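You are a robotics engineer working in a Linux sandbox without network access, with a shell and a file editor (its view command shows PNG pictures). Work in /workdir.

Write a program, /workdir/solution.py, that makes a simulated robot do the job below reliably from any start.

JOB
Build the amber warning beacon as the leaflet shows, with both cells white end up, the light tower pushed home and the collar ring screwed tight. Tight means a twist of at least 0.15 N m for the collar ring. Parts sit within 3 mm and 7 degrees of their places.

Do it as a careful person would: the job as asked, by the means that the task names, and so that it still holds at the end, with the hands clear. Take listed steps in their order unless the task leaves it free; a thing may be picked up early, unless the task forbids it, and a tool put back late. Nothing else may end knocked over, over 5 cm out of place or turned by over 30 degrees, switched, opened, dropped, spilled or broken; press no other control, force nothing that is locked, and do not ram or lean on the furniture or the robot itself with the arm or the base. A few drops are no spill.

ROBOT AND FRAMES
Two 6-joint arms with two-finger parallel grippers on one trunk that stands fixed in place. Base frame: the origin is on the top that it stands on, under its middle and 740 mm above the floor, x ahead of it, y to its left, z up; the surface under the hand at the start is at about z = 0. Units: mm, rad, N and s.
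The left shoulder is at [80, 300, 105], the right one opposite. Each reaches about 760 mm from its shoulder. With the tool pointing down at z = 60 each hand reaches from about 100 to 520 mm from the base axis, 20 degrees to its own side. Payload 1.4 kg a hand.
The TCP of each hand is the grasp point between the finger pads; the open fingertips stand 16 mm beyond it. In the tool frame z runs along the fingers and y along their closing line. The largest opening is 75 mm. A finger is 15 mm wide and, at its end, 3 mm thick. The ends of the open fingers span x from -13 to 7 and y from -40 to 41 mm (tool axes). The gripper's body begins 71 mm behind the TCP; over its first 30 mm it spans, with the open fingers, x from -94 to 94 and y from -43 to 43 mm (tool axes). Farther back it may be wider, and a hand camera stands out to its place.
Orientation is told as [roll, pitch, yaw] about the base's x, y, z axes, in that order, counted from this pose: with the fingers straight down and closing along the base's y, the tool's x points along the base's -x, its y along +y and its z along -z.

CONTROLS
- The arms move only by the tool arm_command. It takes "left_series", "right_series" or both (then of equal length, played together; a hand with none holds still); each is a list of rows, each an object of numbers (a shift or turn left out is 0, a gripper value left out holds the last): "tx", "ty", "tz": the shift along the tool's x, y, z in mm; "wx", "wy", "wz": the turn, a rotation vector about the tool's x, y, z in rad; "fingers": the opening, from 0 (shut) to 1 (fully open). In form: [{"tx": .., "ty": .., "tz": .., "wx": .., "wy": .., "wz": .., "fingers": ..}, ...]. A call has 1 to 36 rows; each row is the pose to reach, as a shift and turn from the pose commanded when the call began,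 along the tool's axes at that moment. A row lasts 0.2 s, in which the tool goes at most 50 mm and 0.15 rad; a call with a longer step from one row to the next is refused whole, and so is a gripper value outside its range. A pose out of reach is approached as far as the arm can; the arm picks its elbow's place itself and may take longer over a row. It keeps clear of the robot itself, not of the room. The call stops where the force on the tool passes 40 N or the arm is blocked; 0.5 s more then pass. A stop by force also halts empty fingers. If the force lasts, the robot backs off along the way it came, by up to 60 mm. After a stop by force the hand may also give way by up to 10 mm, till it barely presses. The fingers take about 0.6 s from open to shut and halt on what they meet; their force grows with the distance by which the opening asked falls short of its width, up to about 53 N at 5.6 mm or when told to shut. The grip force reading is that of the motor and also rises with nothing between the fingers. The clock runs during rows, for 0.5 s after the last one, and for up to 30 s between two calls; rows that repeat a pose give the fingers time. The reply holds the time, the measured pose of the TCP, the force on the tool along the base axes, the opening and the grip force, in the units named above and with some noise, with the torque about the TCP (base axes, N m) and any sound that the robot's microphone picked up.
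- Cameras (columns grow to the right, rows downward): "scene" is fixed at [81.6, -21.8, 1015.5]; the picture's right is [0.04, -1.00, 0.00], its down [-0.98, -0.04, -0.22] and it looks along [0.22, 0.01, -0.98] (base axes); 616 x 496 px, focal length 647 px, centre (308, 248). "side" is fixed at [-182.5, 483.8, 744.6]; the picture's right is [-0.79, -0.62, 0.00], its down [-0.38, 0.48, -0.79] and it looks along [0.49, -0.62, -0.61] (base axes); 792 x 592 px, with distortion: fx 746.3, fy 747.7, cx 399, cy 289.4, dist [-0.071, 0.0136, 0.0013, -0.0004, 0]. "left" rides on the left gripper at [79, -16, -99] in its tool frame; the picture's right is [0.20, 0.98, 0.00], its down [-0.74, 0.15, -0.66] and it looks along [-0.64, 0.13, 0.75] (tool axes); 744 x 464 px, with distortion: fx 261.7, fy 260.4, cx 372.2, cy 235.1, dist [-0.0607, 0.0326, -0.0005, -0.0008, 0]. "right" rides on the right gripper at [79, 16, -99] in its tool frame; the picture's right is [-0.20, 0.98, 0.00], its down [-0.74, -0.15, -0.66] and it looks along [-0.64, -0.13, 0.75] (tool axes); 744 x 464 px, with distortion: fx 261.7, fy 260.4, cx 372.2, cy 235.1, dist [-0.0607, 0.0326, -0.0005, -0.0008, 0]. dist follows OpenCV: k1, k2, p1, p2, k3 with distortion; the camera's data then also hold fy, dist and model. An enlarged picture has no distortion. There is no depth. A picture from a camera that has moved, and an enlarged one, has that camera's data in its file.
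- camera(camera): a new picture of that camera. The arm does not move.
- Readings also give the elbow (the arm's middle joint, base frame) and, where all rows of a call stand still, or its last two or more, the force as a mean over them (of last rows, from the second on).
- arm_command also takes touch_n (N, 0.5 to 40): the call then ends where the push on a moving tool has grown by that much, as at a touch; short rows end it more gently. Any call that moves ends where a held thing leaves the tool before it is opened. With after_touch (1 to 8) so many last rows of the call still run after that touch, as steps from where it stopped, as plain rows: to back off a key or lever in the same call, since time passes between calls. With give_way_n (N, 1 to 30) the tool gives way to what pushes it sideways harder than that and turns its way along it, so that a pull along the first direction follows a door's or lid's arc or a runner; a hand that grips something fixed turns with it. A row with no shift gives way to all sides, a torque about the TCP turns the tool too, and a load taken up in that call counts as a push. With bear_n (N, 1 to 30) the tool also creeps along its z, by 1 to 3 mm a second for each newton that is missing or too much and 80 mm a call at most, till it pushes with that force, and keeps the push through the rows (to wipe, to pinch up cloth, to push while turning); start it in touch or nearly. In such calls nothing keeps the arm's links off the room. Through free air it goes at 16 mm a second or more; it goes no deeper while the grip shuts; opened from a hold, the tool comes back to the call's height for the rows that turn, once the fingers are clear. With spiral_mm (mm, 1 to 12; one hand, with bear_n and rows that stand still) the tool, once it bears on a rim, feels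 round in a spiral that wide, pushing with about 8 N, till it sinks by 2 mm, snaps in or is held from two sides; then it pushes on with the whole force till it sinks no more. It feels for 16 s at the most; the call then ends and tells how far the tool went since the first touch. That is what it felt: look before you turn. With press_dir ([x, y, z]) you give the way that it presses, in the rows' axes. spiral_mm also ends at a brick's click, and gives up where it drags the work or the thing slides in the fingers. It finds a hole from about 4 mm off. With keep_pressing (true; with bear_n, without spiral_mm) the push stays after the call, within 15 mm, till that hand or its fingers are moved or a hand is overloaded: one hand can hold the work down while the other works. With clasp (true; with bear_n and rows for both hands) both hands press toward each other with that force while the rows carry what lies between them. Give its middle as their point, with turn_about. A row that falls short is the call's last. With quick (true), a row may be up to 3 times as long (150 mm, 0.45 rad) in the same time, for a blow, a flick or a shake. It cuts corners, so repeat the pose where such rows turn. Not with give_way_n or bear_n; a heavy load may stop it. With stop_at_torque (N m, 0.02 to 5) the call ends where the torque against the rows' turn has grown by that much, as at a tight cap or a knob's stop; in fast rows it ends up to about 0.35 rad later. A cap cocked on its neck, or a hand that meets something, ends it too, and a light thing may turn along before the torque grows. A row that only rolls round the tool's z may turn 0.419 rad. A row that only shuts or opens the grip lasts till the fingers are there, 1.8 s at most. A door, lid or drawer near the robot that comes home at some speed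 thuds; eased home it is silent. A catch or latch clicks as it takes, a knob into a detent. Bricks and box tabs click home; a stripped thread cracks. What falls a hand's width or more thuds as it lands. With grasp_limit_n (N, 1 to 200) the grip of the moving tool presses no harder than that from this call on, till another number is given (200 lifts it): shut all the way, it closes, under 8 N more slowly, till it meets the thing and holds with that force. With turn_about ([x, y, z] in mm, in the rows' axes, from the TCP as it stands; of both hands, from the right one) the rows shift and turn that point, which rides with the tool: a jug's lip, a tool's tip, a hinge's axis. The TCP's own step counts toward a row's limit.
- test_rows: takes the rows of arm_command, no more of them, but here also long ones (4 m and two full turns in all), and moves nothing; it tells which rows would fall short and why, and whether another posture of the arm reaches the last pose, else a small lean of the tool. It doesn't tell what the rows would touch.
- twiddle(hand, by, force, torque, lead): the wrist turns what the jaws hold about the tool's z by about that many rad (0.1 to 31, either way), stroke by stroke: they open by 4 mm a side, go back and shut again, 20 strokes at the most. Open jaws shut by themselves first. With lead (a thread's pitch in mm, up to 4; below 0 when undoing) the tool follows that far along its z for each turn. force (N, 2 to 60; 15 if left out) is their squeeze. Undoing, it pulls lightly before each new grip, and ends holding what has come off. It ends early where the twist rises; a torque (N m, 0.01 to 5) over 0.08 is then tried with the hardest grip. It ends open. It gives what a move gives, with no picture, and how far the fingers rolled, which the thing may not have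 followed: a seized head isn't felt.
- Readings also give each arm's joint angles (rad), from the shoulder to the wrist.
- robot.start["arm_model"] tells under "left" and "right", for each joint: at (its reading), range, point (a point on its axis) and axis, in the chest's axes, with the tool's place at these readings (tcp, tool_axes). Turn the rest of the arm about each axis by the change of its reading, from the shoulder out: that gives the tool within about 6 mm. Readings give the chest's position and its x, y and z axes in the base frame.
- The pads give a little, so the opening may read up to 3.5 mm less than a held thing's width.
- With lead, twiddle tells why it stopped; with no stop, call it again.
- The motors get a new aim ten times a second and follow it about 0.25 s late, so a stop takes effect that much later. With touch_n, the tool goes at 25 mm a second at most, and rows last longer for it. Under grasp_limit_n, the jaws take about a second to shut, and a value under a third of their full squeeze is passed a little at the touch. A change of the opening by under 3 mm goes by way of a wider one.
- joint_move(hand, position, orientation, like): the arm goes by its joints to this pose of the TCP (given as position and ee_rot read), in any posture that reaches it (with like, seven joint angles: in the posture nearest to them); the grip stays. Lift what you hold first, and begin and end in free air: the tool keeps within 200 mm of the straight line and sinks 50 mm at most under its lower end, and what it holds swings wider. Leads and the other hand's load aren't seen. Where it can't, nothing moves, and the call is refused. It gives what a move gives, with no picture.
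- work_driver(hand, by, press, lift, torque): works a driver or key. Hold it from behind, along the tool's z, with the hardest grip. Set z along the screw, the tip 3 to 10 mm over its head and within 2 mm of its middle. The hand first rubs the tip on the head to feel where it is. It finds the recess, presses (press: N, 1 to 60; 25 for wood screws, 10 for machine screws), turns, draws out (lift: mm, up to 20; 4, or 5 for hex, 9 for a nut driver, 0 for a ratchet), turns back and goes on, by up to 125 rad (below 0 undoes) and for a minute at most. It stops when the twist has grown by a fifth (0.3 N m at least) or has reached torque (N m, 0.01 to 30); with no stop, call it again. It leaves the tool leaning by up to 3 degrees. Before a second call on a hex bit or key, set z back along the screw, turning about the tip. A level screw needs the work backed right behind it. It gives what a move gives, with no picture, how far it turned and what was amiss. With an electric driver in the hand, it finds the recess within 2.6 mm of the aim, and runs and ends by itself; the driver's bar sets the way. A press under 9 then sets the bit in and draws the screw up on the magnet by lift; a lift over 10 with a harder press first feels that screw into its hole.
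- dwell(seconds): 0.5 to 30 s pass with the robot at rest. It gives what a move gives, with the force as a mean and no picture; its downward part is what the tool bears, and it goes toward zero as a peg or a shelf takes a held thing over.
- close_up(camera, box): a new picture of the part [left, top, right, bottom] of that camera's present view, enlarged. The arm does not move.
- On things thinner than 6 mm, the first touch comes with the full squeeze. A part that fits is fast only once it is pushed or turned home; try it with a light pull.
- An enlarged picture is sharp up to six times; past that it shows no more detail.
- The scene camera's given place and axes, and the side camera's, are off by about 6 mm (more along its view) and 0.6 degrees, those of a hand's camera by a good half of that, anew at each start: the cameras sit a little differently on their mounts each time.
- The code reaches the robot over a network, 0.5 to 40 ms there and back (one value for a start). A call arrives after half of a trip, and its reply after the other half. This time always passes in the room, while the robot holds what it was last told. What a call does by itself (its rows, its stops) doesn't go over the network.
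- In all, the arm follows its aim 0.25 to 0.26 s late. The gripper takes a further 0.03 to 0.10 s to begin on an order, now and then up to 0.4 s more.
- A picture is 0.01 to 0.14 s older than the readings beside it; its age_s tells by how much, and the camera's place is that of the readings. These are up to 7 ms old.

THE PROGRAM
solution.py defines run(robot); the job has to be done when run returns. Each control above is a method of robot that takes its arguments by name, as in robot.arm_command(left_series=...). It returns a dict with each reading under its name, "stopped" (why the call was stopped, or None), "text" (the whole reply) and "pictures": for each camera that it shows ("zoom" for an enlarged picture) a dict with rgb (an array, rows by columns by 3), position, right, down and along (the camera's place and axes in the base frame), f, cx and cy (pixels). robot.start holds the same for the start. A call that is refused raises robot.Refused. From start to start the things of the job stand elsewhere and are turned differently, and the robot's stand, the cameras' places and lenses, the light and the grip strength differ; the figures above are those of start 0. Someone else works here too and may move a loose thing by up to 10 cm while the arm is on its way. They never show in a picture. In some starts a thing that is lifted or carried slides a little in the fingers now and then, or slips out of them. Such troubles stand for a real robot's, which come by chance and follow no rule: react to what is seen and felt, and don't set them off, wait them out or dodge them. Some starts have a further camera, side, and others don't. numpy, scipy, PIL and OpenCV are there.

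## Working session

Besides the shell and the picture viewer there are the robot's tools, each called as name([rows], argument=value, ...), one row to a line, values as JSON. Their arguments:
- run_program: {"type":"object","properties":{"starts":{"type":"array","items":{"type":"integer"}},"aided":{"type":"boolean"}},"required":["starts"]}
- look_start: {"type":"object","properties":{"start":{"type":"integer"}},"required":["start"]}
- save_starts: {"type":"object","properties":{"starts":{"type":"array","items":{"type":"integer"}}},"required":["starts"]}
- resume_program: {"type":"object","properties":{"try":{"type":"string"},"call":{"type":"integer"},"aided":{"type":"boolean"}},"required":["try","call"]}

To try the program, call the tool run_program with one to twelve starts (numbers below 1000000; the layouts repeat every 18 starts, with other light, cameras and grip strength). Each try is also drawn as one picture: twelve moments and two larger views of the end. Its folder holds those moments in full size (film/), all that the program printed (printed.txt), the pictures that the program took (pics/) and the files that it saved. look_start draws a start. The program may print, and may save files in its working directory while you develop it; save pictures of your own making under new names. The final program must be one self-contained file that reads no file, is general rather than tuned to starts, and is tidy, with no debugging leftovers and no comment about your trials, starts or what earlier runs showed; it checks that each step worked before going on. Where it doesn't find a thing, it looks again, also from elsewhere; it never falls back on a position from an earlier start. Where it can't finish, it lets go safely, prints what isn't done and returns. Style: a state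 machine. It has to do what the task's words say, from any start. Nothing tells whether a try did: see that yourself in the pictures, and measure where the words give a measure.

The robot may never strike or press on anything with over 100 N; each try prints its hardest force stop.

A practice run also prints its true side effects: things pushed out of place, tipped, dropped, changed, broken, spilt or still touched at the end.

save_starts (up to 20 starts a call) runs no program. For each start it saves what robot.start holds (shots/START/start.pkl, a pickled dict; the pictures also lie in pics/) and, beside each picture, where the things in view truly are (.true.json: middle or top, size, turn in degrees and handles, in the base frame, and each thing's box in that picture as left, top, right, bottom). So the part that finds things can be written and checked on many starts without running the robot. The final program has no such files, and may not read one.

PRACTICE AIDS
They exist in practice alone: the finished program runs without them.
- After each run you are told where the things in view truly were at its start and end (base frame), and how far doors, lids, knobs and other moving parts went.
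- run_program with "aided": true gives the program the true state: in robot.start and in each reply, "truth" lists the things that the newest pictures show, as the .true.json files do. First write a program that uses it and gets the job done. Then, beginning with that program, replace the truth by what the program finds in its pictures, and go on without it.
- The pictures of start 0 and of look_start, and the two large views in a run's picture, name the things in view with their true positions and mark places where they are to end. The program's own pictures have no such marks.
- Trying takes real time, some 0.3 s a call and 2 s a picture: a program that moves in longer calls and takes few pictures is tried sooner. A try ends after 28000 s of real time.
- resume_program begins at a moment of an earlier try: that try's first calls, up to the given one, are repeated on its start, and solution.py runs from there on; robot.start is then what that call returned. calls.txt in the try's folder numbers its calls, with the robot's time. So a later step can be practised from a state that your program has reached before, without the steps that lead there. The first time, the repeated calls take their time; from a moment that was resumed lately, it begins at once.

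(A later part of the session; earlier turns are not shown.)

```bash
cd /workdir && cat src/70_job.py && cat src/40_world.py
```

```text
# ---------------------------------------------------------------- the job

EASY, PATIENCE, STAMINA = 2.8, 6, 30


class Job:
    """The state machine. Each state is a method that gives the next one; `decide` picks the step that is due."""

    def __init__(self, robot):
        self.hands = Hands(Link(robot))
        self.world, self.planner, self.base = self.hands.world, self.hands.planner, self.hands.base
        self.survey = Survey(self.hands.link, self.world)
        self.screwing = Screwing(self.hands, self.world.arms[0])
        self.sited = self.tight = False
        self.placed, self.setback, self.tries = None, None, 0
        self.visits, self.setbacks, self.stagings = (collections.Counter() for _ in range(3))

    def run(self):
        state = self.begin
        while state is not None:
            stage = len(self.waiting), state.__name__
            self.visits[stage] += 1
            if self.setbacks[stage] >= PATIENCE or (self.visits[stage] > STAMINA and state != self.decide):
                state = self.finish
            try:
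                state = state()
            except Setback as setback:
                print(f"{state.__name__}: {setback}")
                self.setback, state = setback, self.recover
                self.setbacks[stage] += 1

    @property
    def waiting(self):
        """The parts that are still to be fitted, in the leaflet's order."""
        return [part for part in self.world.parts if part.kind in SEAT_HEIGHTS and not part.fitted]

    @property
    def due(self):
        """The part whose turn it is; of the two cells, one that is at hand."""
        alike = [part for part in self.waiting if part.kind == self.waiting[0].kind]
        return min(alike, key=lambda part: (part.lost, part.parent is None), default=None)

    @property
    def holding(self):
        return next((arm for arm in self.world.arms if arm.held), None)

    def begin(self):
        for arm in self.world.arms:
            arm.find_fingers()
        return self.decide

    def decide(self):
        due, arm = self.due, self.holding
        if arm and not self.base.lost:
            return self.fit if arm.held is due and self.tries < 2 and not self.base.rough else self.set_aside
        if not arm and any(part.rough and not part.lost for part in self.world.parts):
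            return self.measure
        if self.base.lost or (due and due.lost):
            return self.search
        if self.placed:
            return self.check
        if due is None:
            return self.finish if self.tight else self.screw
        return self.fetch if self.sited else self.site

    def search(self):
        self.survey.locate()
        for part in (self.base, self.due):
            if part and part.lost:
                self.survey.refuted.clear()
                raise Setback(f"the {part.kind} is nowhere to be seen")
        return self.decide

    def measure(self):
        """Looks from close by at one of the things that have only been seen from afar."""
        hand = self.world.arms[0].pose[:3, 3]
        part = min((part for part in self.world.parts if part.rough and not part.lost),
                   key=lambda part: (part is not self.base, norm(part.middle - hand)))
        try:
            self.hands.inspect(part)
        except Missing:
            if part is not self.world.holder:
                self.survey.refuted.append((part.kind, part.middle))
                raise
            part.margin = 0.9 * ROUGH[0]
        return self.decide

    def site(self):
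        """Sets the base where the hand can fit every part and turn the collar."""
        plan = None if self.world.part("tower").fitted else self.planner.site([p for p in self.waiting if not p.lost])
        if plan is None or self.carry_out(plan, self.base):
            self.sited = True
        return self.decide

    def fetch(self):
        """Takes the part that is due; if it cannot go to its seat as it lies, it is laid down better first."""
        part = self.due
        cost, plan = self.planner.direct(part)
        if cost > EASY and (plan is None or self.stagings[part] < 1):
            plan = self.planner.staged(part) or plan
        if plan is None or self.stagings[part] > PATIENCE:
            self.sited = False
            raise Setback(f"no way to take the {part.kind} to its place")
        if self.carry_out(plan, part) and plan.spot is not None:
            self.stagings[part] += 1
        return self.decide

    def carry_out(self, plan, part):
        """Takes a part as planned, and lays it down if the plan says so. An arm is calibrated before its first use."""
        if not plan.arm.calibrated:
            self.hands.calibrate(plan.arm, part)
            return False
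        self.tries = 0
        self.survey.refuted.clear()
        self.hands.pick(plan.arm, part, plan.grasp)
        if plan.spot is not None:
            self.hands.put_down(plan.arm, plan.spot)
        return True

    def set_aside(self):
        arm = self.holding
        self.sited &= arm.held is not self.base
        self.hands.put_down(arm, self.planner.aside(arm, arm.held))
        return self.decide

    def fit(self):
        hands, arm = self.hands, self.holding
        part = arm.held
        self.tries += 1
        cost, part.seat, release = self.planner.best_seat(arm, part, inverse(bearing(part)), arm.opening, gap=0.4)
        if cost == np.inf:
            return self.set_aside
        hands.insert(arm, part, release)
        home = part.kind != "tower" or hands.plug(arm, part)
        if part.kind == "collar":
            hands.set_on_thread(arm, part)
        hands.release(arm, HANDLING[part.kind].clear)
        part.ride(self.base, self.base.pose @ part.seat)
        self.placed = part
        if part.kind == "seal":
            hands.centre_seal(self.world.arms[0])
        else:
            hands.withdraw(arm)
        return self.check if home else self.press

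    def press(self):
        self.hands.press_on(self.world.arms[0], self.placed)
        return self.check

    def check(self):
        """Looks whether the part that was put in sits in its place. If it does not, the tower is pressed once
        more, and any other part is taken again as it is."""
        part = self.placed
        base, pose = self.hands.inspect(self.base, part)
        error = twist_to(base @ part.seat, pose)
        part.fitted = norm(error[:2]) < 2.8 and -4 < error[2] < 2.2 and norm(error[3:5]) < 7 * DEG
        if part.kind == "tower" and not part.fitted:
            return self.press
        self.placed = None
        if not part.fitted:
            part.local = inverse(base) @ pose
            raise Setback(f"the {part.kind} does not sit in its place")
        self.planner.shunned.clear()
        return self.decide

    def screw(self):
        if not self.screwing.run_down():
            if self.screwing.turned > 10 * np.pi:
                raise Setback("the collar does not take the thread")
            self.screwing.height()
            return self.decide
        if self.screwing.height() > COLLAR_HOME + 2.5:
            self.screwing.back_off()
            raise Setback("the collar binds before it is home")
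        return self.tighten

    def tighten(self):
        twist = self.screwing.tighten()
        self.tight = twist > TIGHT and abs(self.screwing.height() - COLLAR_HOME) < 2.5
        if twist > 2 * SNUG and not self.tight:
            raise Setback("the collar is not tight yet")
        return self.decide

    def recover(self):
        """Takes stock after a setback: what has left the hand, what has gone missing; then the hand is drawn clear."""
        arm, missing, self.setback = self.holding, getattr(self.setback, "part", None), None
        self.planner.shunned += [(arm, arm.joints) for arm in self.world.arms]
        if arm and not self.hands.holds(arm):
            self.dropped(arm, arm.held)
        elif missing and not carried_by(missing, self.world.arms):
            self.miss(missing)
        for arm in self.world.arms:
            self.hands.withdraw(arm)
        return self.decide

    def dropped(self, arm, part):
        """A part has left the hand. It is looked for in its seat if it was over that, or else on the table below."""
        self.hands.release(arm, HANDLING[part.kind].width + 4 - arm.opening)
        if part.seat is not None and norm(part.middle - self.base.middle) < 20:
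            part.ride(self.base, self.base.pose @ part.seat)
            self.placed = part
        else:
            part.rest(posed(part.shape, POSTURES[part.kind][0], part.middle, yaw_of(part.pose)), ROUGH)
            self.sited &= part is not self.base

    def miss(self, part):
        """A part was not seen where it should be. First it is given a closer look, then it is searched for."""
        if part.fitted:
            part.fitted, self.placed = False, part
            return
        lost = part.rough or part.parent is not None
        part.rest(part.pose, ROUGH)
        part.lost = lost
        self.sited &= part is not self.base
        self.placed = None if part is self.placed else self.placed

    def finish(self):
        """Lays down what is still held, takes the hands away, and tells how the job stands."""
        for step in (self.set_aside, self.recover, self.set_aside, self.recover, self.retreat):
            try:
                if self.holding or step == self.retreat:
                    step()
            except Setback as setback:
                print(setback)
        undone = [f"fitting the {part.kind}" for part in self.waiting] + ["tightening the collar"] * (not self.tight)
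        print("Not done: " + ", ".join(undone) if undone else "The beacon is built.")

    def retreat(self):
        for arm in self.world.arms:
            self.hands.withdraw(arm)
        arm = self.world.arms[0]
        self.world.travel(arm, max((arm.lookout(*lookout) for lookout in LOOKOUTS),
                                   key=lambda q: self.world.room(arm, q, FULL_OPENING)))


def run(robot):
    Job(robot).run()
# ---------------------------------------------------------------- the table and what stands on it

ROUGH = np.array([12.0, 12.0, 0.3, 0.004, 0.004, 1.5])
NUDGED = np.array([1.5, 1.5, 0.3, 0.004, 0.004, 0.04])
TRAVEL_HEIGHTS, AMPLE_ROOM, SCANT_ROOM = (50, 85, 110, 135, 170), 20.0, 9.0
FOOT_PLATE = Box((-48, -102, 0), (28, 102, 8))


class Obstacle:
    """Something to keep away from; `margin` allows for how roughly its place is known."""

    def __init__(self, solids, pose=np.eye(4), margin=0.0):
        self.shape, self.pose, self.margin, self.parent = Shape([], solids), pose, margin, None


class Part:
    """A thing of the job. It rests somewhere (`mark`), or it rides at `local` on a hand or on the base."""

    def __init__(self, kind):
        self.kind, self.shape, self.soft = kind, SHAPES[kind], kind == "seal"
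        self.seat, self.fitted = None, False
        self.rest(frame(-1000 * UP), ROUGH)
        self.lost = True

    def rest(self, pose, spread):
        self.mark, self.parent, self.local, self.margin, self.lost = Landmark(pose, spread), None, None, spread[0], False

    def ride(self, parent, pose):
        self.mark, self.parent, self.local, self.margin = None, parent, inverse(parent.pose) @ pose, 0.0

    @property
    def rough(self):
        """Whether it has not been seen from close by since it was found."""
        return self.margin >= ROUGH[0]

    @property
    def middle(self):
        return middle_of(self.shape, self.pose)

    @property
    def pose(self):
        return self.mark.pose if self.parent is None else self.parent.pose @ self.local

    @property
    def points(self):
        return apply(self.pose, self.shape.cloud)

    @property
    def lying(self):
        return tilt_of(self.pose) > 1


class World:
    """Knows what is where, and finds clear ways for the arms."""

    def __init__(self, arms):
        self.arms, self.obstacles = arms, []
        self.parts = [Part(kind) for kind in ("base", "cell", "cell", "board", "tower", "seal", "lens", "collar", "holder")]
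        self.base, self.holder = self.parts[0], self.parts[-1]
        arms[0].idle = arms[0].lookout(0, 170)
        self.parked = {arm: arm.outline(arm.idle) for arm in arms}
        self.fixtures = [Obstacle([Tube(52, 0, 45), Tube(42, 0, 110), Tube(25, 0, 600)])]
        self.fixtures += [Obstacle([PEDESTAL, FOOT_PLATE], frame(arm.foot * [1, 1, 0])) for arm in arms]

    def part(self, kind):
        return next(part for part in self.parts if part.kind == kind)

    def figure(self, part):
        """The shape by which a part is recognised, with all that has been fitted to it."""
        riders = [other for other in self.parts if other.parent is part and other.fitted]
        edges = [Moved(edge, rider.local) for rider in riders for edge in rider.shape.edges]
        solids = [Moved(solid, rider.local) for rider in riders for solid in rider.shape.solids]
        return Shape(part.shape.edges + edges, part.shape.solids + solids, part.shape.period * (1 + (len(riders) == 1)))

    def top(self, part):
        """The height of a part with all that rides on it."""
        return max(other.points[:, 2].max() for other in self.parts if carried_by(other, [part]))

    def hand(self, arm, q, opening, load=None):
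        """The hand at these joint angles as spheres, with what it carries: a (shape, pose in the tool frame)."""
        rows = hand_spheres(round(opening), arm.side)
        if load:
            cloud = apply(load[1], load[0].cloud)
            rows = np.vstack([rows, np.c_[cloud, np.zeros(len(cloud))]])
        return np.c_[apply(arm.pose_at(q), rows[:, :3]), rows[:, 3]]

    def room(self, arm, q, opening, load=None, skip=()):
        """The least gap between the arm at these joint angles and anything but the table and the parts in `skip`.
        One arm works at a time; the other waits in its idle posture."""
        hand, links = self.hand(arm, q, opening, load), arm.link_spheres(q)
        body = np.vstack([hand, links])
        gaps = [arm.own_gap(q, opening) - 12, arm.own_gap(q + arm.errors[:6], opening) - 6, lowest(links) - 15]
        skip = [*skip, arm]
        for thing in self.fixtures + self.obstacles + self.parts:
            if not carried_by(thing, skip):
                spheres = hand if thing in self.fixtures[1:] else body
                gaps.append(gap_to(spheres, thing.shape, thing.pose) - thing.margin)
        for other in self.arms:
            if other is not arm:
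                gaps.append(sphere_gap(body[body[:, 3] > 0], self.parked[other]) - 25)
        return min(gaps)

    def raised(self, arm, q, opening, load, height):
        """The posture with the hand lifted until all of it is `height` above the table."""
        low, high = np.minimum(arm.limits[:, 0] + 0.06, q), np.maximum(arm.limits[:, 1] - 0.06, q)
        for _ in range(30):
            if lowest(self.hand(arm, q, opening, load)) >= height:
                break
            higher = arm.solve(shifted(arm.chain(q)[0], 9 * UP))
            q = np.clip(q - [0, 0.025, 0, 0, 0, 0] if higher is None else higher, low, high)
        return q

    def ways(self, arm, goal, opening, load):
        """Lists of postures that lead to `goal`, each with the room that it should leave: over the top of the parts
        at first, then by ever wider detours."""
        start, chance = arm.joints, np.random.default_rng(0)
        if norm(arm.pose_at(goal)[:3, 3] - arm.pose[:3, 3]) < 60:
            yield [goal], AMPLE_ROOM
        heights = TRAVEL_HEIGHTS if load else TRAVEL_HEIGHTS[1:] + TRAVEL_HEIGHTS[:1]
        ends = [[self.raised(arm, q, opening, load, height) for q in (start, goal)] for height in heights]
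        for room, (height, (a, b)) in itertools.product((AMPLE_ROOM, SCANT_ROOM), zip(heights, ends)):
            count = int(np.abs(b - a).max() / 0.35) + 2
            yield [self.raised(arm, q, opening, load, height) for q in np.linspace(a, b, count)] + [goal], room
        for spread in np.linspace(0.2, 1.0, 400):
            a, b = ends[chance.integers(len(ends))][0], ends[chance.integers(len(ends))][1]
            detour = chance.normal(0, spread * np.array([0.3, 0.4, 0.5, 0.6, 0.5, 0.5]))
            vias = [np.clip(a + share * (b - a) + detour, *(arm.limits + [0.1, -0.1]).T)
                    for share in np.sort(chance.random(chance.integers(1, 3)))]
            if all(arm.solve(arm.chain(q)[0]) is not None and abs(q[4]) < 1.2 for q in vias):
                yield [a] + [self.raised(arm, q, opening, load, TRAVEL_HEIGHTS[1]) for q in vias] + [b, goal], SCANT_ROOM

    def route(self, arm, goal, opening):
        """Postures that lead to `goal` with room to spare."""
        start, load = arm.joints, arm.held and (arm.held.shape, arm.held.local)
        opening = max(opening, arm.opening)
        needed = [self.room(arm, q, opening, load) - 2 for q in (start, goal)]
        floor = min(AMPLE_ROOM, *(lowest(self.hand(arm, q, opening, load)) - 2 for q in (start, goal)))

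        def clear(q, room):
            gap = min(room, *(least + 2 * room * np.abs(q - end).max() for least, end in zip(needed, (start, goal))))
            return lowest(self.hand(arm, q, opening, load)) > floor and self.room(arm, q, opening, load) > gap

        for waypoints, room in self.ways(arm, goal, opening, load):
            legs = zip([start] + waypoints, waypoints)
            steps = np.vstack([np.linspace(a, b, int(np.abs(b - a).max() / 0.04) + 2)[1:] for a, b in legs])
            if all(clear(q, room) for offset in (4, 0, 2, 6, 1, 3, 5, 7) for q in steps[offset::8]):
                return waypoints
        raise Setback(f"no clear way for the {arm.side} arm")

    def travel(self, arm, goal, fingers=None):
        """Takes an arm to a pose, or to joint angles."""
        q = goal if goal.ndim == 1 else arm.joints_for(goal)
        if q is None:
            raise Setback(f"a pose is out of the {arm.side} arm's reach")
        for other in self.arms:
            if other is not arm and np.abs(other.joints - other.idle).max() > 0.1:
                self.travel(other, other.idle)
        waypoints = self.route(arm, q, fingers or 0)
        kept = [b for a, b in zip([arm.joints] + waypoints, waypoints) if np.abs(b - a).max() > 1e-6]
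        arm.sweep(kept or [q], fingers)


def middle_of(shape, pose):
    """The point on the table under the middle of a thing."""
    return apply(pose, UP * (shape.cloud[:, 2].min() + shape.cloud[:, 2].max()) / 2) * [1, 1, 0]


def carried_by(thing, others):
    """Whether a thing is one of the others, or rides on one of them."""
    return thing in others or (getattr(thing, "parent", None) is not None and carried_by(thing.parent, others))


def gap_to(spheres, shape, pose):
    return float((shape.distance(apply(inverse(pose), spheres[:, :3])) - spheres[:, 3]).min())


def sphere_gap(some, others):
    return float((np.linalg.norm(some[:, None, :3] - others[:, :3], axis=-1) - some[:, None, 3] - others[:, 3]).min())


def lowest(spheres):
    return float((spheres[:, 2] - spheres[:, 3]).min())
```

```bash
cd /workdir && cat src/30_arm.py && cat src/12_parts.py
```

```text
# ---------------------------------------------------------------- the arms

TOOL_DOWN = np.diag([-1.0, 1.0, -1.0])
UPPER_ARM, FOREARM, WRIST, HAND = 264.0, np.array([-60.0, 0, 245.0]), 74.0, np.array([44.0, 0, 166.2])
FULL_OPENING, FINGERTIP, MAX_ROWS, NO_LIMIT, MAX_LAG = 75.0, 16.0, 36, 200, 0.03
STIFFNESS = np.array([80.0, 80.0, 80.0, 10.0, 10.0, 10.0])
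# Along a finger: z, the x of its slanting back edge, and its thickness. Its straight front edge is at x = 7.
FINGER_Z = np.array([-76, -62, -52, -45, -33, -10, 16.0])
FINGER_BACK = np.array([-96, -94, -64, -56, -45, -27.5, -4.7])
FINGER_THICKNESS = np.array([27, 27, 24.5, 21.6, 16.7, 7.3, 2.9])
PEDESTAL = Tube(48, 0, 140)
# How far an arm may be off: six joint zeros, a shift and turn of its foot, a shift and turn of its tool.
ARM_ERRORS = np.r_[[3 * DEG] * 6, [15.0] * 3, [1.2 * DEG] * 3, [1.5] * 3, [0.4 * DEG] * 3]


class Fingers:
    """Both fingers at one opening, as a solid in the tool frame, grown by `margin`."""

    def __init__(self, opening, margin):
        self.opening, self.margin = opening, margin

    def distance(self, points):
        x, y, z = points[..., 0], np.abs(points[..., 1]) - self.opening / 2, points[..., 2]
        return np.max([x - 7, np.interp(z, FINGER_Z, FINGER_BACK) - x, -y, y - np.interp(z, FINGER_Z, FINGER_THICKNESS),
                       z - FINGERTIP], 0) - self.margin


def finger_shape(opening):
    edges = []
    for k in (-1, 1):
        def at(x, y, z):
            return x, k * (opening / 2 + y), z
        edges += [Line(at(7, 3.22, 14), at(7.2, 7.32, -9.5), "dark", (0, -k, 0)),
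                  Line(at(7.2, 8.15, -12.5), at(7.5, 21.6, -45), "dark", (0, -k, 0)),
                  Line(at(5.5, 0, 15.7), at(-3.2, 0, 15.7), "dark", -UP), Line(at(7, 1, 16), at(7, 1.8, 16), "dark", -UP),
                  Line(at(-6.2, 0, 14.3), at(-31, 0.86, -14), "dark", (1, 0, -0.5))]
    return Shape(edges, [Fingers(opening, -1.5)], np.pi)


@functools.lru_cache(None)
def hand_spheres(opening, side):
    """The gripper and its camera as rows of x, y, z and radius in the tool frame."""
    rows = []
    for z, k in itertools.product((16, 13, 10, 6, 2, -3, -10, -18, -26, -35, -45, -54, -62), (-1, 1)):
        back, thickness = np.interp(z, FINGER_Z, FINGER_BACK), np.interp(z, FINGER_Z, FINGER_THICKNESS)
        for x in np.linspace(back, 7, 2 + int((7 - back) / (3.0 if z > 0 else 9.0))):
            rows += [(x, k * (opening / 2 + y), z, 0) for y in (0, thickness)]
    wide = max(opening / 2 + 13, 30)
    rows += [(x, y, -85, 15) for x in np.linspace(-83, 0, 5) for y in np.linspace(-wide, wide, 5)]
    rows += [(-50, 0, -120, 44), (-44, 0, -160, 38), (87, 17 if side == "right" else -17, -108, 21)]
    rows += [(x, 0, -122, 16) for x in (5, 30, 55)]
    return np.array(rows, float)


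def cross_matrix(v):
    return np.array([[0, -v[2], v[1]], [v[2], 0, -v[0]], [-v[1], v[0], 0]])


class Arm:
    """One arm. Joint angles are as read; poses are true ones, as far as `errors` is calibrated."""

    def __init__(self, link, side):
        self.link, self.side = link, side
        start = link.reply
        model = start["arm_model"][side]
        self.foot = np.array(start["chest position"]) + [*model["point"][0][:2], 0]
        self.limits = np.array(model["range"])[[0, 1, 3, 4, 5, 6]]
        self.limits[4] -= np.pi / 2
        if side == "left":
            self.limits[0] = -self.limits[0, ::-1]
        self.errors = np.zeros(18)
        self.command, self.lag = self.reading, np.zeros(6)
        self.home = self.idle = self.joints
        self.picture = start["pictures"][side]
        self.mount = self.given_mount = inverse(self.reading) @ camera_pose(self.picture)
        self.held, self.calibrated, self.mount_fixes = None, False, []

    @property
    def reading(self):
        roll, pitch, yaw = self.link.reply[self.side + "_ee_rot"]
        turn = rot([0, 0, yaw]) @ rot([0, pitch, 0]) @ rot([roll, 0, 0])
        return frame(self.link.reply[self.side + "_position"], turn @ TOOL_DOWN)

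    @property
    def joints(self):
        return self.solve(self.reading, strict=False)

    @property
    def opening(self):
        return self.link.reply[self.side + "_width"]

    @property
    def grip_force(self):
        return self.link.reply[self.side + "_gripper_force"]

    @property
    def pose(self):
        return self.pose_at(self.joints)

    @property
    def camera(self):
        return self.pose @ self.mount

    @property
    def handicap(self):
        """What it adds to the cost of a plan to use this arm."""
        return 0.0 if self.calibrated else 3.0

    def outline(self, q):
        """The arm at these joint angles, in a few spheres."""
        hand = hand_spheres(FULL_OPENING, self.side)[::4]
        return np.vstack([np.c_[apply(self.pose_at(q), hand[:, :3]), hand[:, 3] + 5], self.link_spheres(q)])

    def lookout(self, swing, radius):
        """The joint angles at which the hand points down from well above the table."""
        return self.solve(upright(self.foot * [1, 1, 0], swing * DEG) @ frame([radius, 0, 150], TOOL_DOWN))

    def chain(self, q):
        """The ideal arm: its tool pose, and each joint's axis and a point on it."""
        x, y = np.eye(3)[:2]
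        base = rot(UP * q[0])
        upper, fore, wrist = (base @ rot(y * angle) for angle in np.cumsum(q[1:4]))
        tool = wrist @ rot(x * q[4]) @ rot(UP * q[5])
        points = np.cumsum([self.foot, 20 * base[:, 0], UPPER_ARM * upper[:, 2], fore @ FOREARM, WRIST * wrist[:, 2],
                            0 * UP], 0)
        axes = np.array([UP, base[:, 1], base[:, 1], base[:, 1], wrist[:, 0], tool[:, 2]])
        return frame(points[5] + tool @ HAND, tool), axes, points

    def solve(self, pose, strict=True):
        """The ideal arm's joints for a tool pose; None where it is out of reach, if strict."""
        wrist = pose[:3, 3] - pose[:3, :3] @ HAND - self.foot
        swing = np.arctan2(wrist[1], wrist[0])
        local = rot(-UP * swing) @ pose[:3, :3]
        pitch = np.arctan2(local[0, 2], local[2, 2])
        out, high = np.hypot(*wrist[:2]) - 20 - WRIST * np.sin(pitch), wrist[2] - WRIST * np.cos(pitch)
        fore = norm(FOREARM)
        cosine = (out ** 2 + high ** 2 - UPPER_ARM ** 2 - fore ** 2) / (2 * UPPER_ARM * fore)
        if strict and abs(cosine) > 0.93:
            return None
        bend = np.arccos(np.clip(cosine, -1, 1))
        shoulder = np.arctan2(out, high) - np.arctan2(fore * np.sin(bend), UPPER_ARM + fore * np.cos(bend))
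        elbow = bend - np.arctan2(FOREARM[0], FOREARM[2])
        return np.array([swing, shoulder, elbow, wrapped(pitch - shoulder - elbow),
                         np.arcsin(np.clip(-local[1, 2], -1, 1)), np.arctan2(local[1, 0], local[1, 1])])

    def corrections(self):
        foot = nudged(frame(self.foot), self.errors[6:12]) @ frame(-self.foot)
        return foot, nudged(np.eye(4), self.errors[12:])

    def pose_at(self, q):
        foot, tool = self.corrections()
        return foot @ self.chain(q + self.errors[:6])[0] @ tool

    def joints_for(self, pose, margin=0.0):
        """The readings at which the tool truly has this pose, or None where that is beyond the arm."""
        foot, tool = self.corrections()
        true = self.solve(inverse(foot) @ pose @ inverse(tool))
        if true is None:
            return None
        q = true - self.errors[:6]
        return q if min(self.slack(q), self.slack(true)) >= margin else None

    def slack(self, q):
        return min((q - self.limits[:, 0]).min(), (self.limits[:, 1] - q).min())

    def error_jacobian(self, q, point):
        """How a point that rides with the tool is shifted and turned by each of the arm's errors."""
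        pose, axes, points = self.chain(q + self.errors[:6])
        blocks = [np.vstack([np.cross(axes, point - points).T, axes.T])]
        for turn, origin in ((np.eye(3), self.foot), (pose[:3, :3], pose[:3, 3])):
            blocks.append(np.block([[turn, -cross_matrix(point - origin) @ turn], [np.zeros((3, 3)), turn]]))
        return np.hstack(blocks)

    def link_spheres(self, q):
        """The upper arm, the elbow, the forearm and the wrist."""
        _, axes, points = self.chain(q + self.errors[:6])
        points = apply(self.corrections()[0], points)
        centres = [*np.linspace(points[1], points[2], 6)[1:], *np.linspace(points[2], points[3], 6)[1:],
                   (points[3] + points[4]) / 2 - 40 * axes[4], points[4] - 20 * axes[4], points[4] - 58 * axes[4]]
        return np.c_[centres, [42] * 4 + [64] + [42] * 4 + [52] + [42] * 3]

    def own_gap(self, q, opening):
        """The gap between the hand and the arm's own foot and upper arm, if these joint angles were the true ones."""
        pose, _, points = self.chain(q)
        spheres = hand_spheres(round(opening), self.side)
        centres, upper = apply(pose, spheres[:, :3]), np.linspace(points[1], points[2], 6)[1:5]
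        to_upper = np.linalg.norm(centres[:, None] - upper, axis=-1).min(1) - 34
        return float((np.minimum(to_upper, PEDESTAL.distance(centres - self.foot * [1, 1, 0])) - spheres[:, 3]).min())

    def effort(self, a, b, stride, swing):
        """How many rows it takes from one posture to another, at `stride` mm and `swing` rad a row."""
        poses = [self.chain(q)[0] for q in np.linspace(a, b, 5)]
        twists = np.array([twist_to(*pair) for pair in zip(poses, poses[1:])])
        return int(4 * max(np.linalg.norm(twists[:, :3], axis=1).max() / stride,
                           np.linalg.norm(twists[:, 3:], axis=1).max() / swing)) + 1

    @property
    def aim(self):
        """The posture that the arm was last told to take."""
        return self.solve(self.command, strict=False) + self.lag

    def play(self, path, fingers=None, adapt=True, **options):
        """Runs through these joint angles, a row each if it can, and tells why it was stopped, if it was. With
        `adapt`, most of what the arm falls short by is made up for in the next call."""
        path = [q for a, b in zip([self.aim, *path], path) for q in np.linspace(a, b, self.effort(a, b, 46, 0.14) + 1)[1:]]
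        for begin in range(0, len(path), MAX_ROWS):
            goals, rows = [self.chain(q - self.lag)[0] for q in path[begin:begin + MAX_ROWS]], []
            for goal in goals:
                step = inverse(self.command) @ goal
                rows.append(dict(zip(("tx", "ty", "tz", "wx", "wy", "wz"), map(float, (*step[:3, 3], *rotvec(step))))))
                if fingers is not None:
                    rows[-1]["fingers"] = float(np.clip(fingers / FULL_OPENING, 0, 1))
            reply = self.link.call("arm_command", **{self.side + "_series": rows}, **options)
            fell_short = "out of reach" in reply["text"]
            self.command = self.reading if reply["stopped"] or fell_short else goals[-1]
            if reply["stopped"] or "leant on" in reply["text"]:
                return reply["stopped"] or "it leant on something"
            if fell_short and np.abs(self.joints - path[:begin + MAX_ROWS][-1]).max() > 0.04:
                return "it fell short"
        if adapt and not fell_short:
            self.lag = np.clip(self.lag + 0.6 * np.clip(self.joints - path[-1], -0.02, 0.02), -MAX_LAG, MAX_LAG)
        return None

    def sweep(self, waypoints, fingers=None):
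        """Moves by the joints through these postures, at an easy pace."""
        path = [self.joints]
        for q in waypoints:
            path += list(np.linspace(path[-1], q, self.effort(path[-1], q, 30, 0.12) + 1)[1:])
        stopped = self.play(path[1:-1] + [path[-2] * 0.3 + path[-1] * 0.7, path[-1]], fingers)
        if stopped:
            raise Setback(f"the {self.side} arm did not get there: {stopped}")

    def straining(self, q, force, point, torque=0.0):
        """The aim at which the soft joints, held at `q`, push down on `point` and twist about the vertical."""
        _, axes, points = self.chain(q + self.errors[:6])
        levers = apply(inverse(self.corrections()[0]), point) - points
        return q + (np.cross(axes, levers) @ UP * -force / 1000 + axes @ UP * torque) / STIFFNESS

    def push(self, pose, force, point, rows=3):
        """Aims for a pose and, on top of that, pushes down on `point` with `force`."""
        q = self.joints_for(pose)
        if q is None or self.play([self.straining(q, force, point)] * rows, adapt=False):
            raise Setback(f"the {self.side} hand could not push")

    def line(self, goal, step):
        """The postures along a straight way to a pose, `step` mm apart."""
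        start = self.pose
        twist = twist_to(start, goal)
        count = int(max(norm(twist[:3]) / step, norm(twist[3:]) / 0.1)) + 1
        path = [self.joints_for(nudged(start, twist * (k + 1) / count)) for k in range(count)]
        if any(q is None for q in path):
            raise Setback(f"a pose is out of the {self.side} arm's reach")
        return path

    def glide(self, goal, step=12.0, tolerance=None, adapt=True):
        """Goes straight to a pose and, if a tolerance is given, corrects until it is that near. A soft thing that
        gives in the fingers may be reported as lost; the next look tells whether it is."""
        for _ in range(6):
            stopped = self.play(self.line(goal, step), adapt=adapt)
            if stopped and not (self.held and self.held.soft and "left the tool" in stopped):
                raise Setback(f"the {self.side} hand did not get there: {stopped}")
            if not stopped and (tolerance is None or norm(twist_to(self.pose, goal)[:3]) < tolerance):
                return

    def stay(self, rows=1, fingers=None, **options):
        return self.play([self.aim] * rows, fingers, adapt=False, **options)

    def open_to(self, opening):
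        """Sets the fingers to an opening and waits for them."""
        for _ in range(3):
            if abs(self.opening - opening) > 1.2:
                self.stay(1, opening, grasp_limit_n=NO_LIMIT)

    def rise(self, height, step=12.0):
        """Draws the hand straight up, by as much of `height` as the arm can."""
        for share in (1.0, 0.75, 0.5, 0.25):
            goal = shifted(self.pose, UP * height * share)
            if self.joints_for(goal, DEG) is not None:
                return self.glide(goal, step)

    def snap(self, points, pad):
        """An enlarged picture of these points, with `pad` mm to spare around them."""
        wide = View(self.picture, self.camera)
        pixels, spare = wide.project(points), pad * wide.scale(points.mean(0))
        low, high = pixels.min(0) - spare, pixels.max(0) + spare
        size = wide.size * np.clip(((high - low) / wide.size).max(), 1 / 5.9, 1)
        corner = np.clip((low + high - size) / 2, 0, wide.size - size)
        return View(self.link.close_up(self.side, [*corner, *(corner + size)]), self.camera)

    def find_fingers(self):
        """Corrects the camera's place on the hand by where it sees the open fingers."""
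        shape, pose = finger_shape(self.opening), self.pose
        view = self.snap(apply(pose, shape.cloud[shape.cloud[:, 2] > -16]), 8)
        spread = np.r_[[5.0] * 3, [0.006] * 3]
        result = fit(view, shape, search(view, shape, pose, 9, 1.0)[0][1], spread, 3.0)
        result = fit(view, shape, result.pose, spread, 1.0)
        if result.quality > 0.55:
            self.mount_fixes.append(twist_to(self.given_mount, inverse(result.pose) @ self.camera))
            self.mount = nudged(self.given_mount, np.median(self.mount_fixes, 0))


class Link:
    """The way to the robot; keeps the newest readings."""

    def __init__(self, robot):
        self.robot, self.reply, self.sounds = robot, robot.start, []

    def call(self, control, **arguments):
        try:
            reply = getattr(self.robot, control)(**arguments)
        except self.robot.Refused as refusal:
            raise Setback(f"the robot refused a call: {refusal}") from refusal
        self.reply = {**self.reply, **reply}
        self.sounds += [line for line in reply["text"].splitlines() if line.startswith("heard")]
        return reply

    def close_up(self, camera, box):
        return self.call("close_up", camera=camera, box=[int(edge) for edge in box])["pictures"]["zoom"]

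    def camera(self, camera):
        return self.call("camera", camera=camera)["pictures"][camera]


# ---------------------------------------------------------------- the parts, each in its own frame (z up, 0 at its foot)

WELL_X, WELL_FLOOR, NECK_TOP = 9.2, 38.5, 53.3
POST_Y, POST_SHOULDER, POST_TIP = 14.4, 65.5, 74.0
SEAL_HEIGHT, HOLDER_TOP = 3.5, 15.5
SOCKET_TOP, TOWER_HALF, TOWER_HEIGHT, BLADE_LENGTH = 11.6, 6.3, 23.6, 8.1
SEAT_HEIGHTS = {"cell": WELL_FLOOR, "board": 66.0, "tower": 66.0 + SOCKET_TOP, "seal": 46.0, "lens": 50.0, "collar": 41.5}


def base_shape():
    edges = [Rim(29.75, 0, "dark", "up", "near"), Rim(29.75, 7.65, "dark", "in", "far"),
             Flank((29.75, 0), (29.75, 7.65), "dark"), Rim(27.2, 7.65, "yellow", "up", "near"),
             Flank((27.3, 15), (27.3, 32), "yellow"), Rim(24.65, 33, "yellow", "out", "near"),
             Flank((24.9, 38), (24.9, 43), "dark"), Rim(24.8, 44, "dark", "in", "far"),
             Rim(20.05, NECK_TOP, "dark", "in", "far"), Rim(20.05, NECK_TOP, "faint", "down", "near")]
    solids = [Tube(29.75, 0, 7.65), Tube(27.2, 0, 32.7), Tube(24.65, 0, 44), Tube(20.05, 0, NECK_TOP - 0.8)]
    for k in (-1, 1):
        well, post = (k * WELL_X, 0), (0, k * POST_Y)
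        edges += [Rim(8.5, NECK_TOP, "faint", "in", "near", well, steep=False),
                  Rim(8.15, NECK_TOP - 0.8, "faint", "in", "far", well, steep=False),
                  Rim(8.1, NECK_TOP, "light", "in", "near", well, steep=True),
                  Flank((2.65, NECK_TOP), (2.65, POST_SHOULDER), "faint", post),
                  Flank((1.66, POST_SHOULDER), (1.66, 70.8), "dark", post),
                  Flank((1.66, 70.8), (0.4, POST_TIP), "dark", post)]
        solids += [Tube(2.65, 0, POST_SHOULDER, at=post), Tube(1.66, 0, 71, at=post), Tube(0.9, 0, POST_TIP, at=post)]
    return Shape(edges, solids, np.pi)


def cell_shape():
    return Shape([Rim(7.5, 0, "blue", "up", "near"), Flank((7.5, 0), (7.5, 18.1), "blue"),
                  Rim(7.75, 18.1, "blue", "down", "near"), Flank((7.75, 18.1), (7.75, 25.5), "white"),
                  Rim(7.55, 25.5, "white", "in", "far"), Rim(4.32, 25.5, "dark"), Rim(3.03, 26.6, "dark", "out"),
                  Rim(7.5, 0, "blue", "in", "far")],
                 [Tube(7.5, 0, 25.5), Tube(2.9, 0, 26.6)])


def board_shape():
    socket = (-8.48, -6.0, 1.3), (8.48, 6.0, SOCKET_TOP)
    edges = [Rim(18.55, 1.3, "white", "in", "far"), Rim(18.55, -0.2, "white", "up", "near")] + box_outline(*socket, "dark")
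    for y in (-POST_Y, POST_Y):
        edges += [Rim(3.25, 1.3, "yellow", at=(0, y)), Rim(2.3, 1.3, "yellow", "out", at=(0, y))]
    return Shape(edges, [Tube(18.55, -0.3, 1.4), Box(*socket)], np.pi)


def tower_shape():
    """The foot of the tower is that of its white body; the blades reach below it."""
    body = (-TOWER_HALF, -TOWER_HALF, 0), (TOWER_HALF, TOWER_HALF, TOWER_HEIGHT)
    edges = box_outline(*body, "white")
    for quarter, z in itertools.product(range(4), (4.4, 11.8, 19.2)):
        turn = rot(UP * quarter * np.pi / 2)
        lamp = [(TOWER_HALF + 0.35, 2.57 * a, z + 2.57 * b) for a, b in ((-1, -1), (1, -1), (1, 1), (-1, 1))]
        edges += outline(lamp @ turn.T, "yellow", turn[:, 0])
    for x in (-3.35, 3.35):
        edges += [Line((x + k * 1.52, 0, 0), (x + k * 1.52, 0, 2 - BLADE_LENGTH), "yellow", (-k, 0, 0)) for k in (-1, 1)]
        edges += [Line((x - 0.4, 0, -BLADE_LENGTH), (x + 0.4, 0, -BLADE_LENGTH), "yellow", UP)]
    return Shape(edges, [Box(*body)], np.pi)


def seal_shape():
    return Shape([Rim(24.7, 0, "red", "up", "near"), Rim(24.7, SEAL_HEIGHT, "red", "in", "far"),
                  Rim(20.6, SEAL_HEIGHT, "red", "out", "near"), Rim(20.6, SEAL_HEIGHT, "light", "out", "far")],
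                 [Tube(24.7, 0, SEAL_HEIGHT, 20.6)])


def lens_shape():
    return Shape([Rim(24.8, 0, "amber", "up", "near"), Flank((22.2, 14), (21.25, 52), "amber"),
                  Rim(19.8, 58.7, "amber", "in", "far")],
                 [Tube(24.8, 0, 2.5), Tube(21.2, 0, 55), Tube(19.3, 0, 58.2), Tube(12, 0, 62)])


def collar_shape():
    return Shape([Rim(29.45, 0, "dark", "up", "near"), Flank((29.25, 2), (29.25, 17.5), "dark"),
                  Rim(28.25, 19.5, "dark", "in", "far"), Rim(23.05, 19.5, "dark", "out", "near"),
                  Rim(25.8, 0, "dark", "up", "far")],
                 [Tube(29.2, 0, 17, 26.0), Tube(28.2, 17, 19.5, 23.05)])


def holder_shape():
    """The pink slab on whose boss the seal ring comes; the boss is at its origin."""
    corners = [(x, y, HOLDER_TOP) for x, y in ((-34, -36), (110, -36), (110, 36), (-34, 36))]
    return Shape(outline(corners, "red", UP) + [Rim(18.5, 29.5, "dark", "in", "far")],
                 [Box((-36, -38, 0), (112, 38, 3)), Box((-34, -36, 0), (110, 36, HOLDER_TOP - 0.5)), Tube(19.5, 0, 29)],
                 2 * np.pi)


def on_side(radius, roll=0.0):
    return frame(UP * radius, rot([np.pi / 2, 0, 0]) @ rot(UP * roll))


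SHAPES = {"base": base_shape(), "cell": cell_shape(), "board": board_shape(), "tower": tower_shape(),
          "seal": seal_shape(), "lens": lens_shape(), "collar": collar_shape(), "holder": holder_shape()}
# The ways in which each thing may rest on the table.
POSTURES = {kind: [frame()] for kind in SHAPES}
POSTURES["cell"].append(on_side(7.5))
POSTURES["seal"] = [frame(UP * z) for z in (25, 0, HOLDER_TOP)]
POSTURES["tower"] = [on_side(6.65), on_side(6.65, np.pi / 2)]
```

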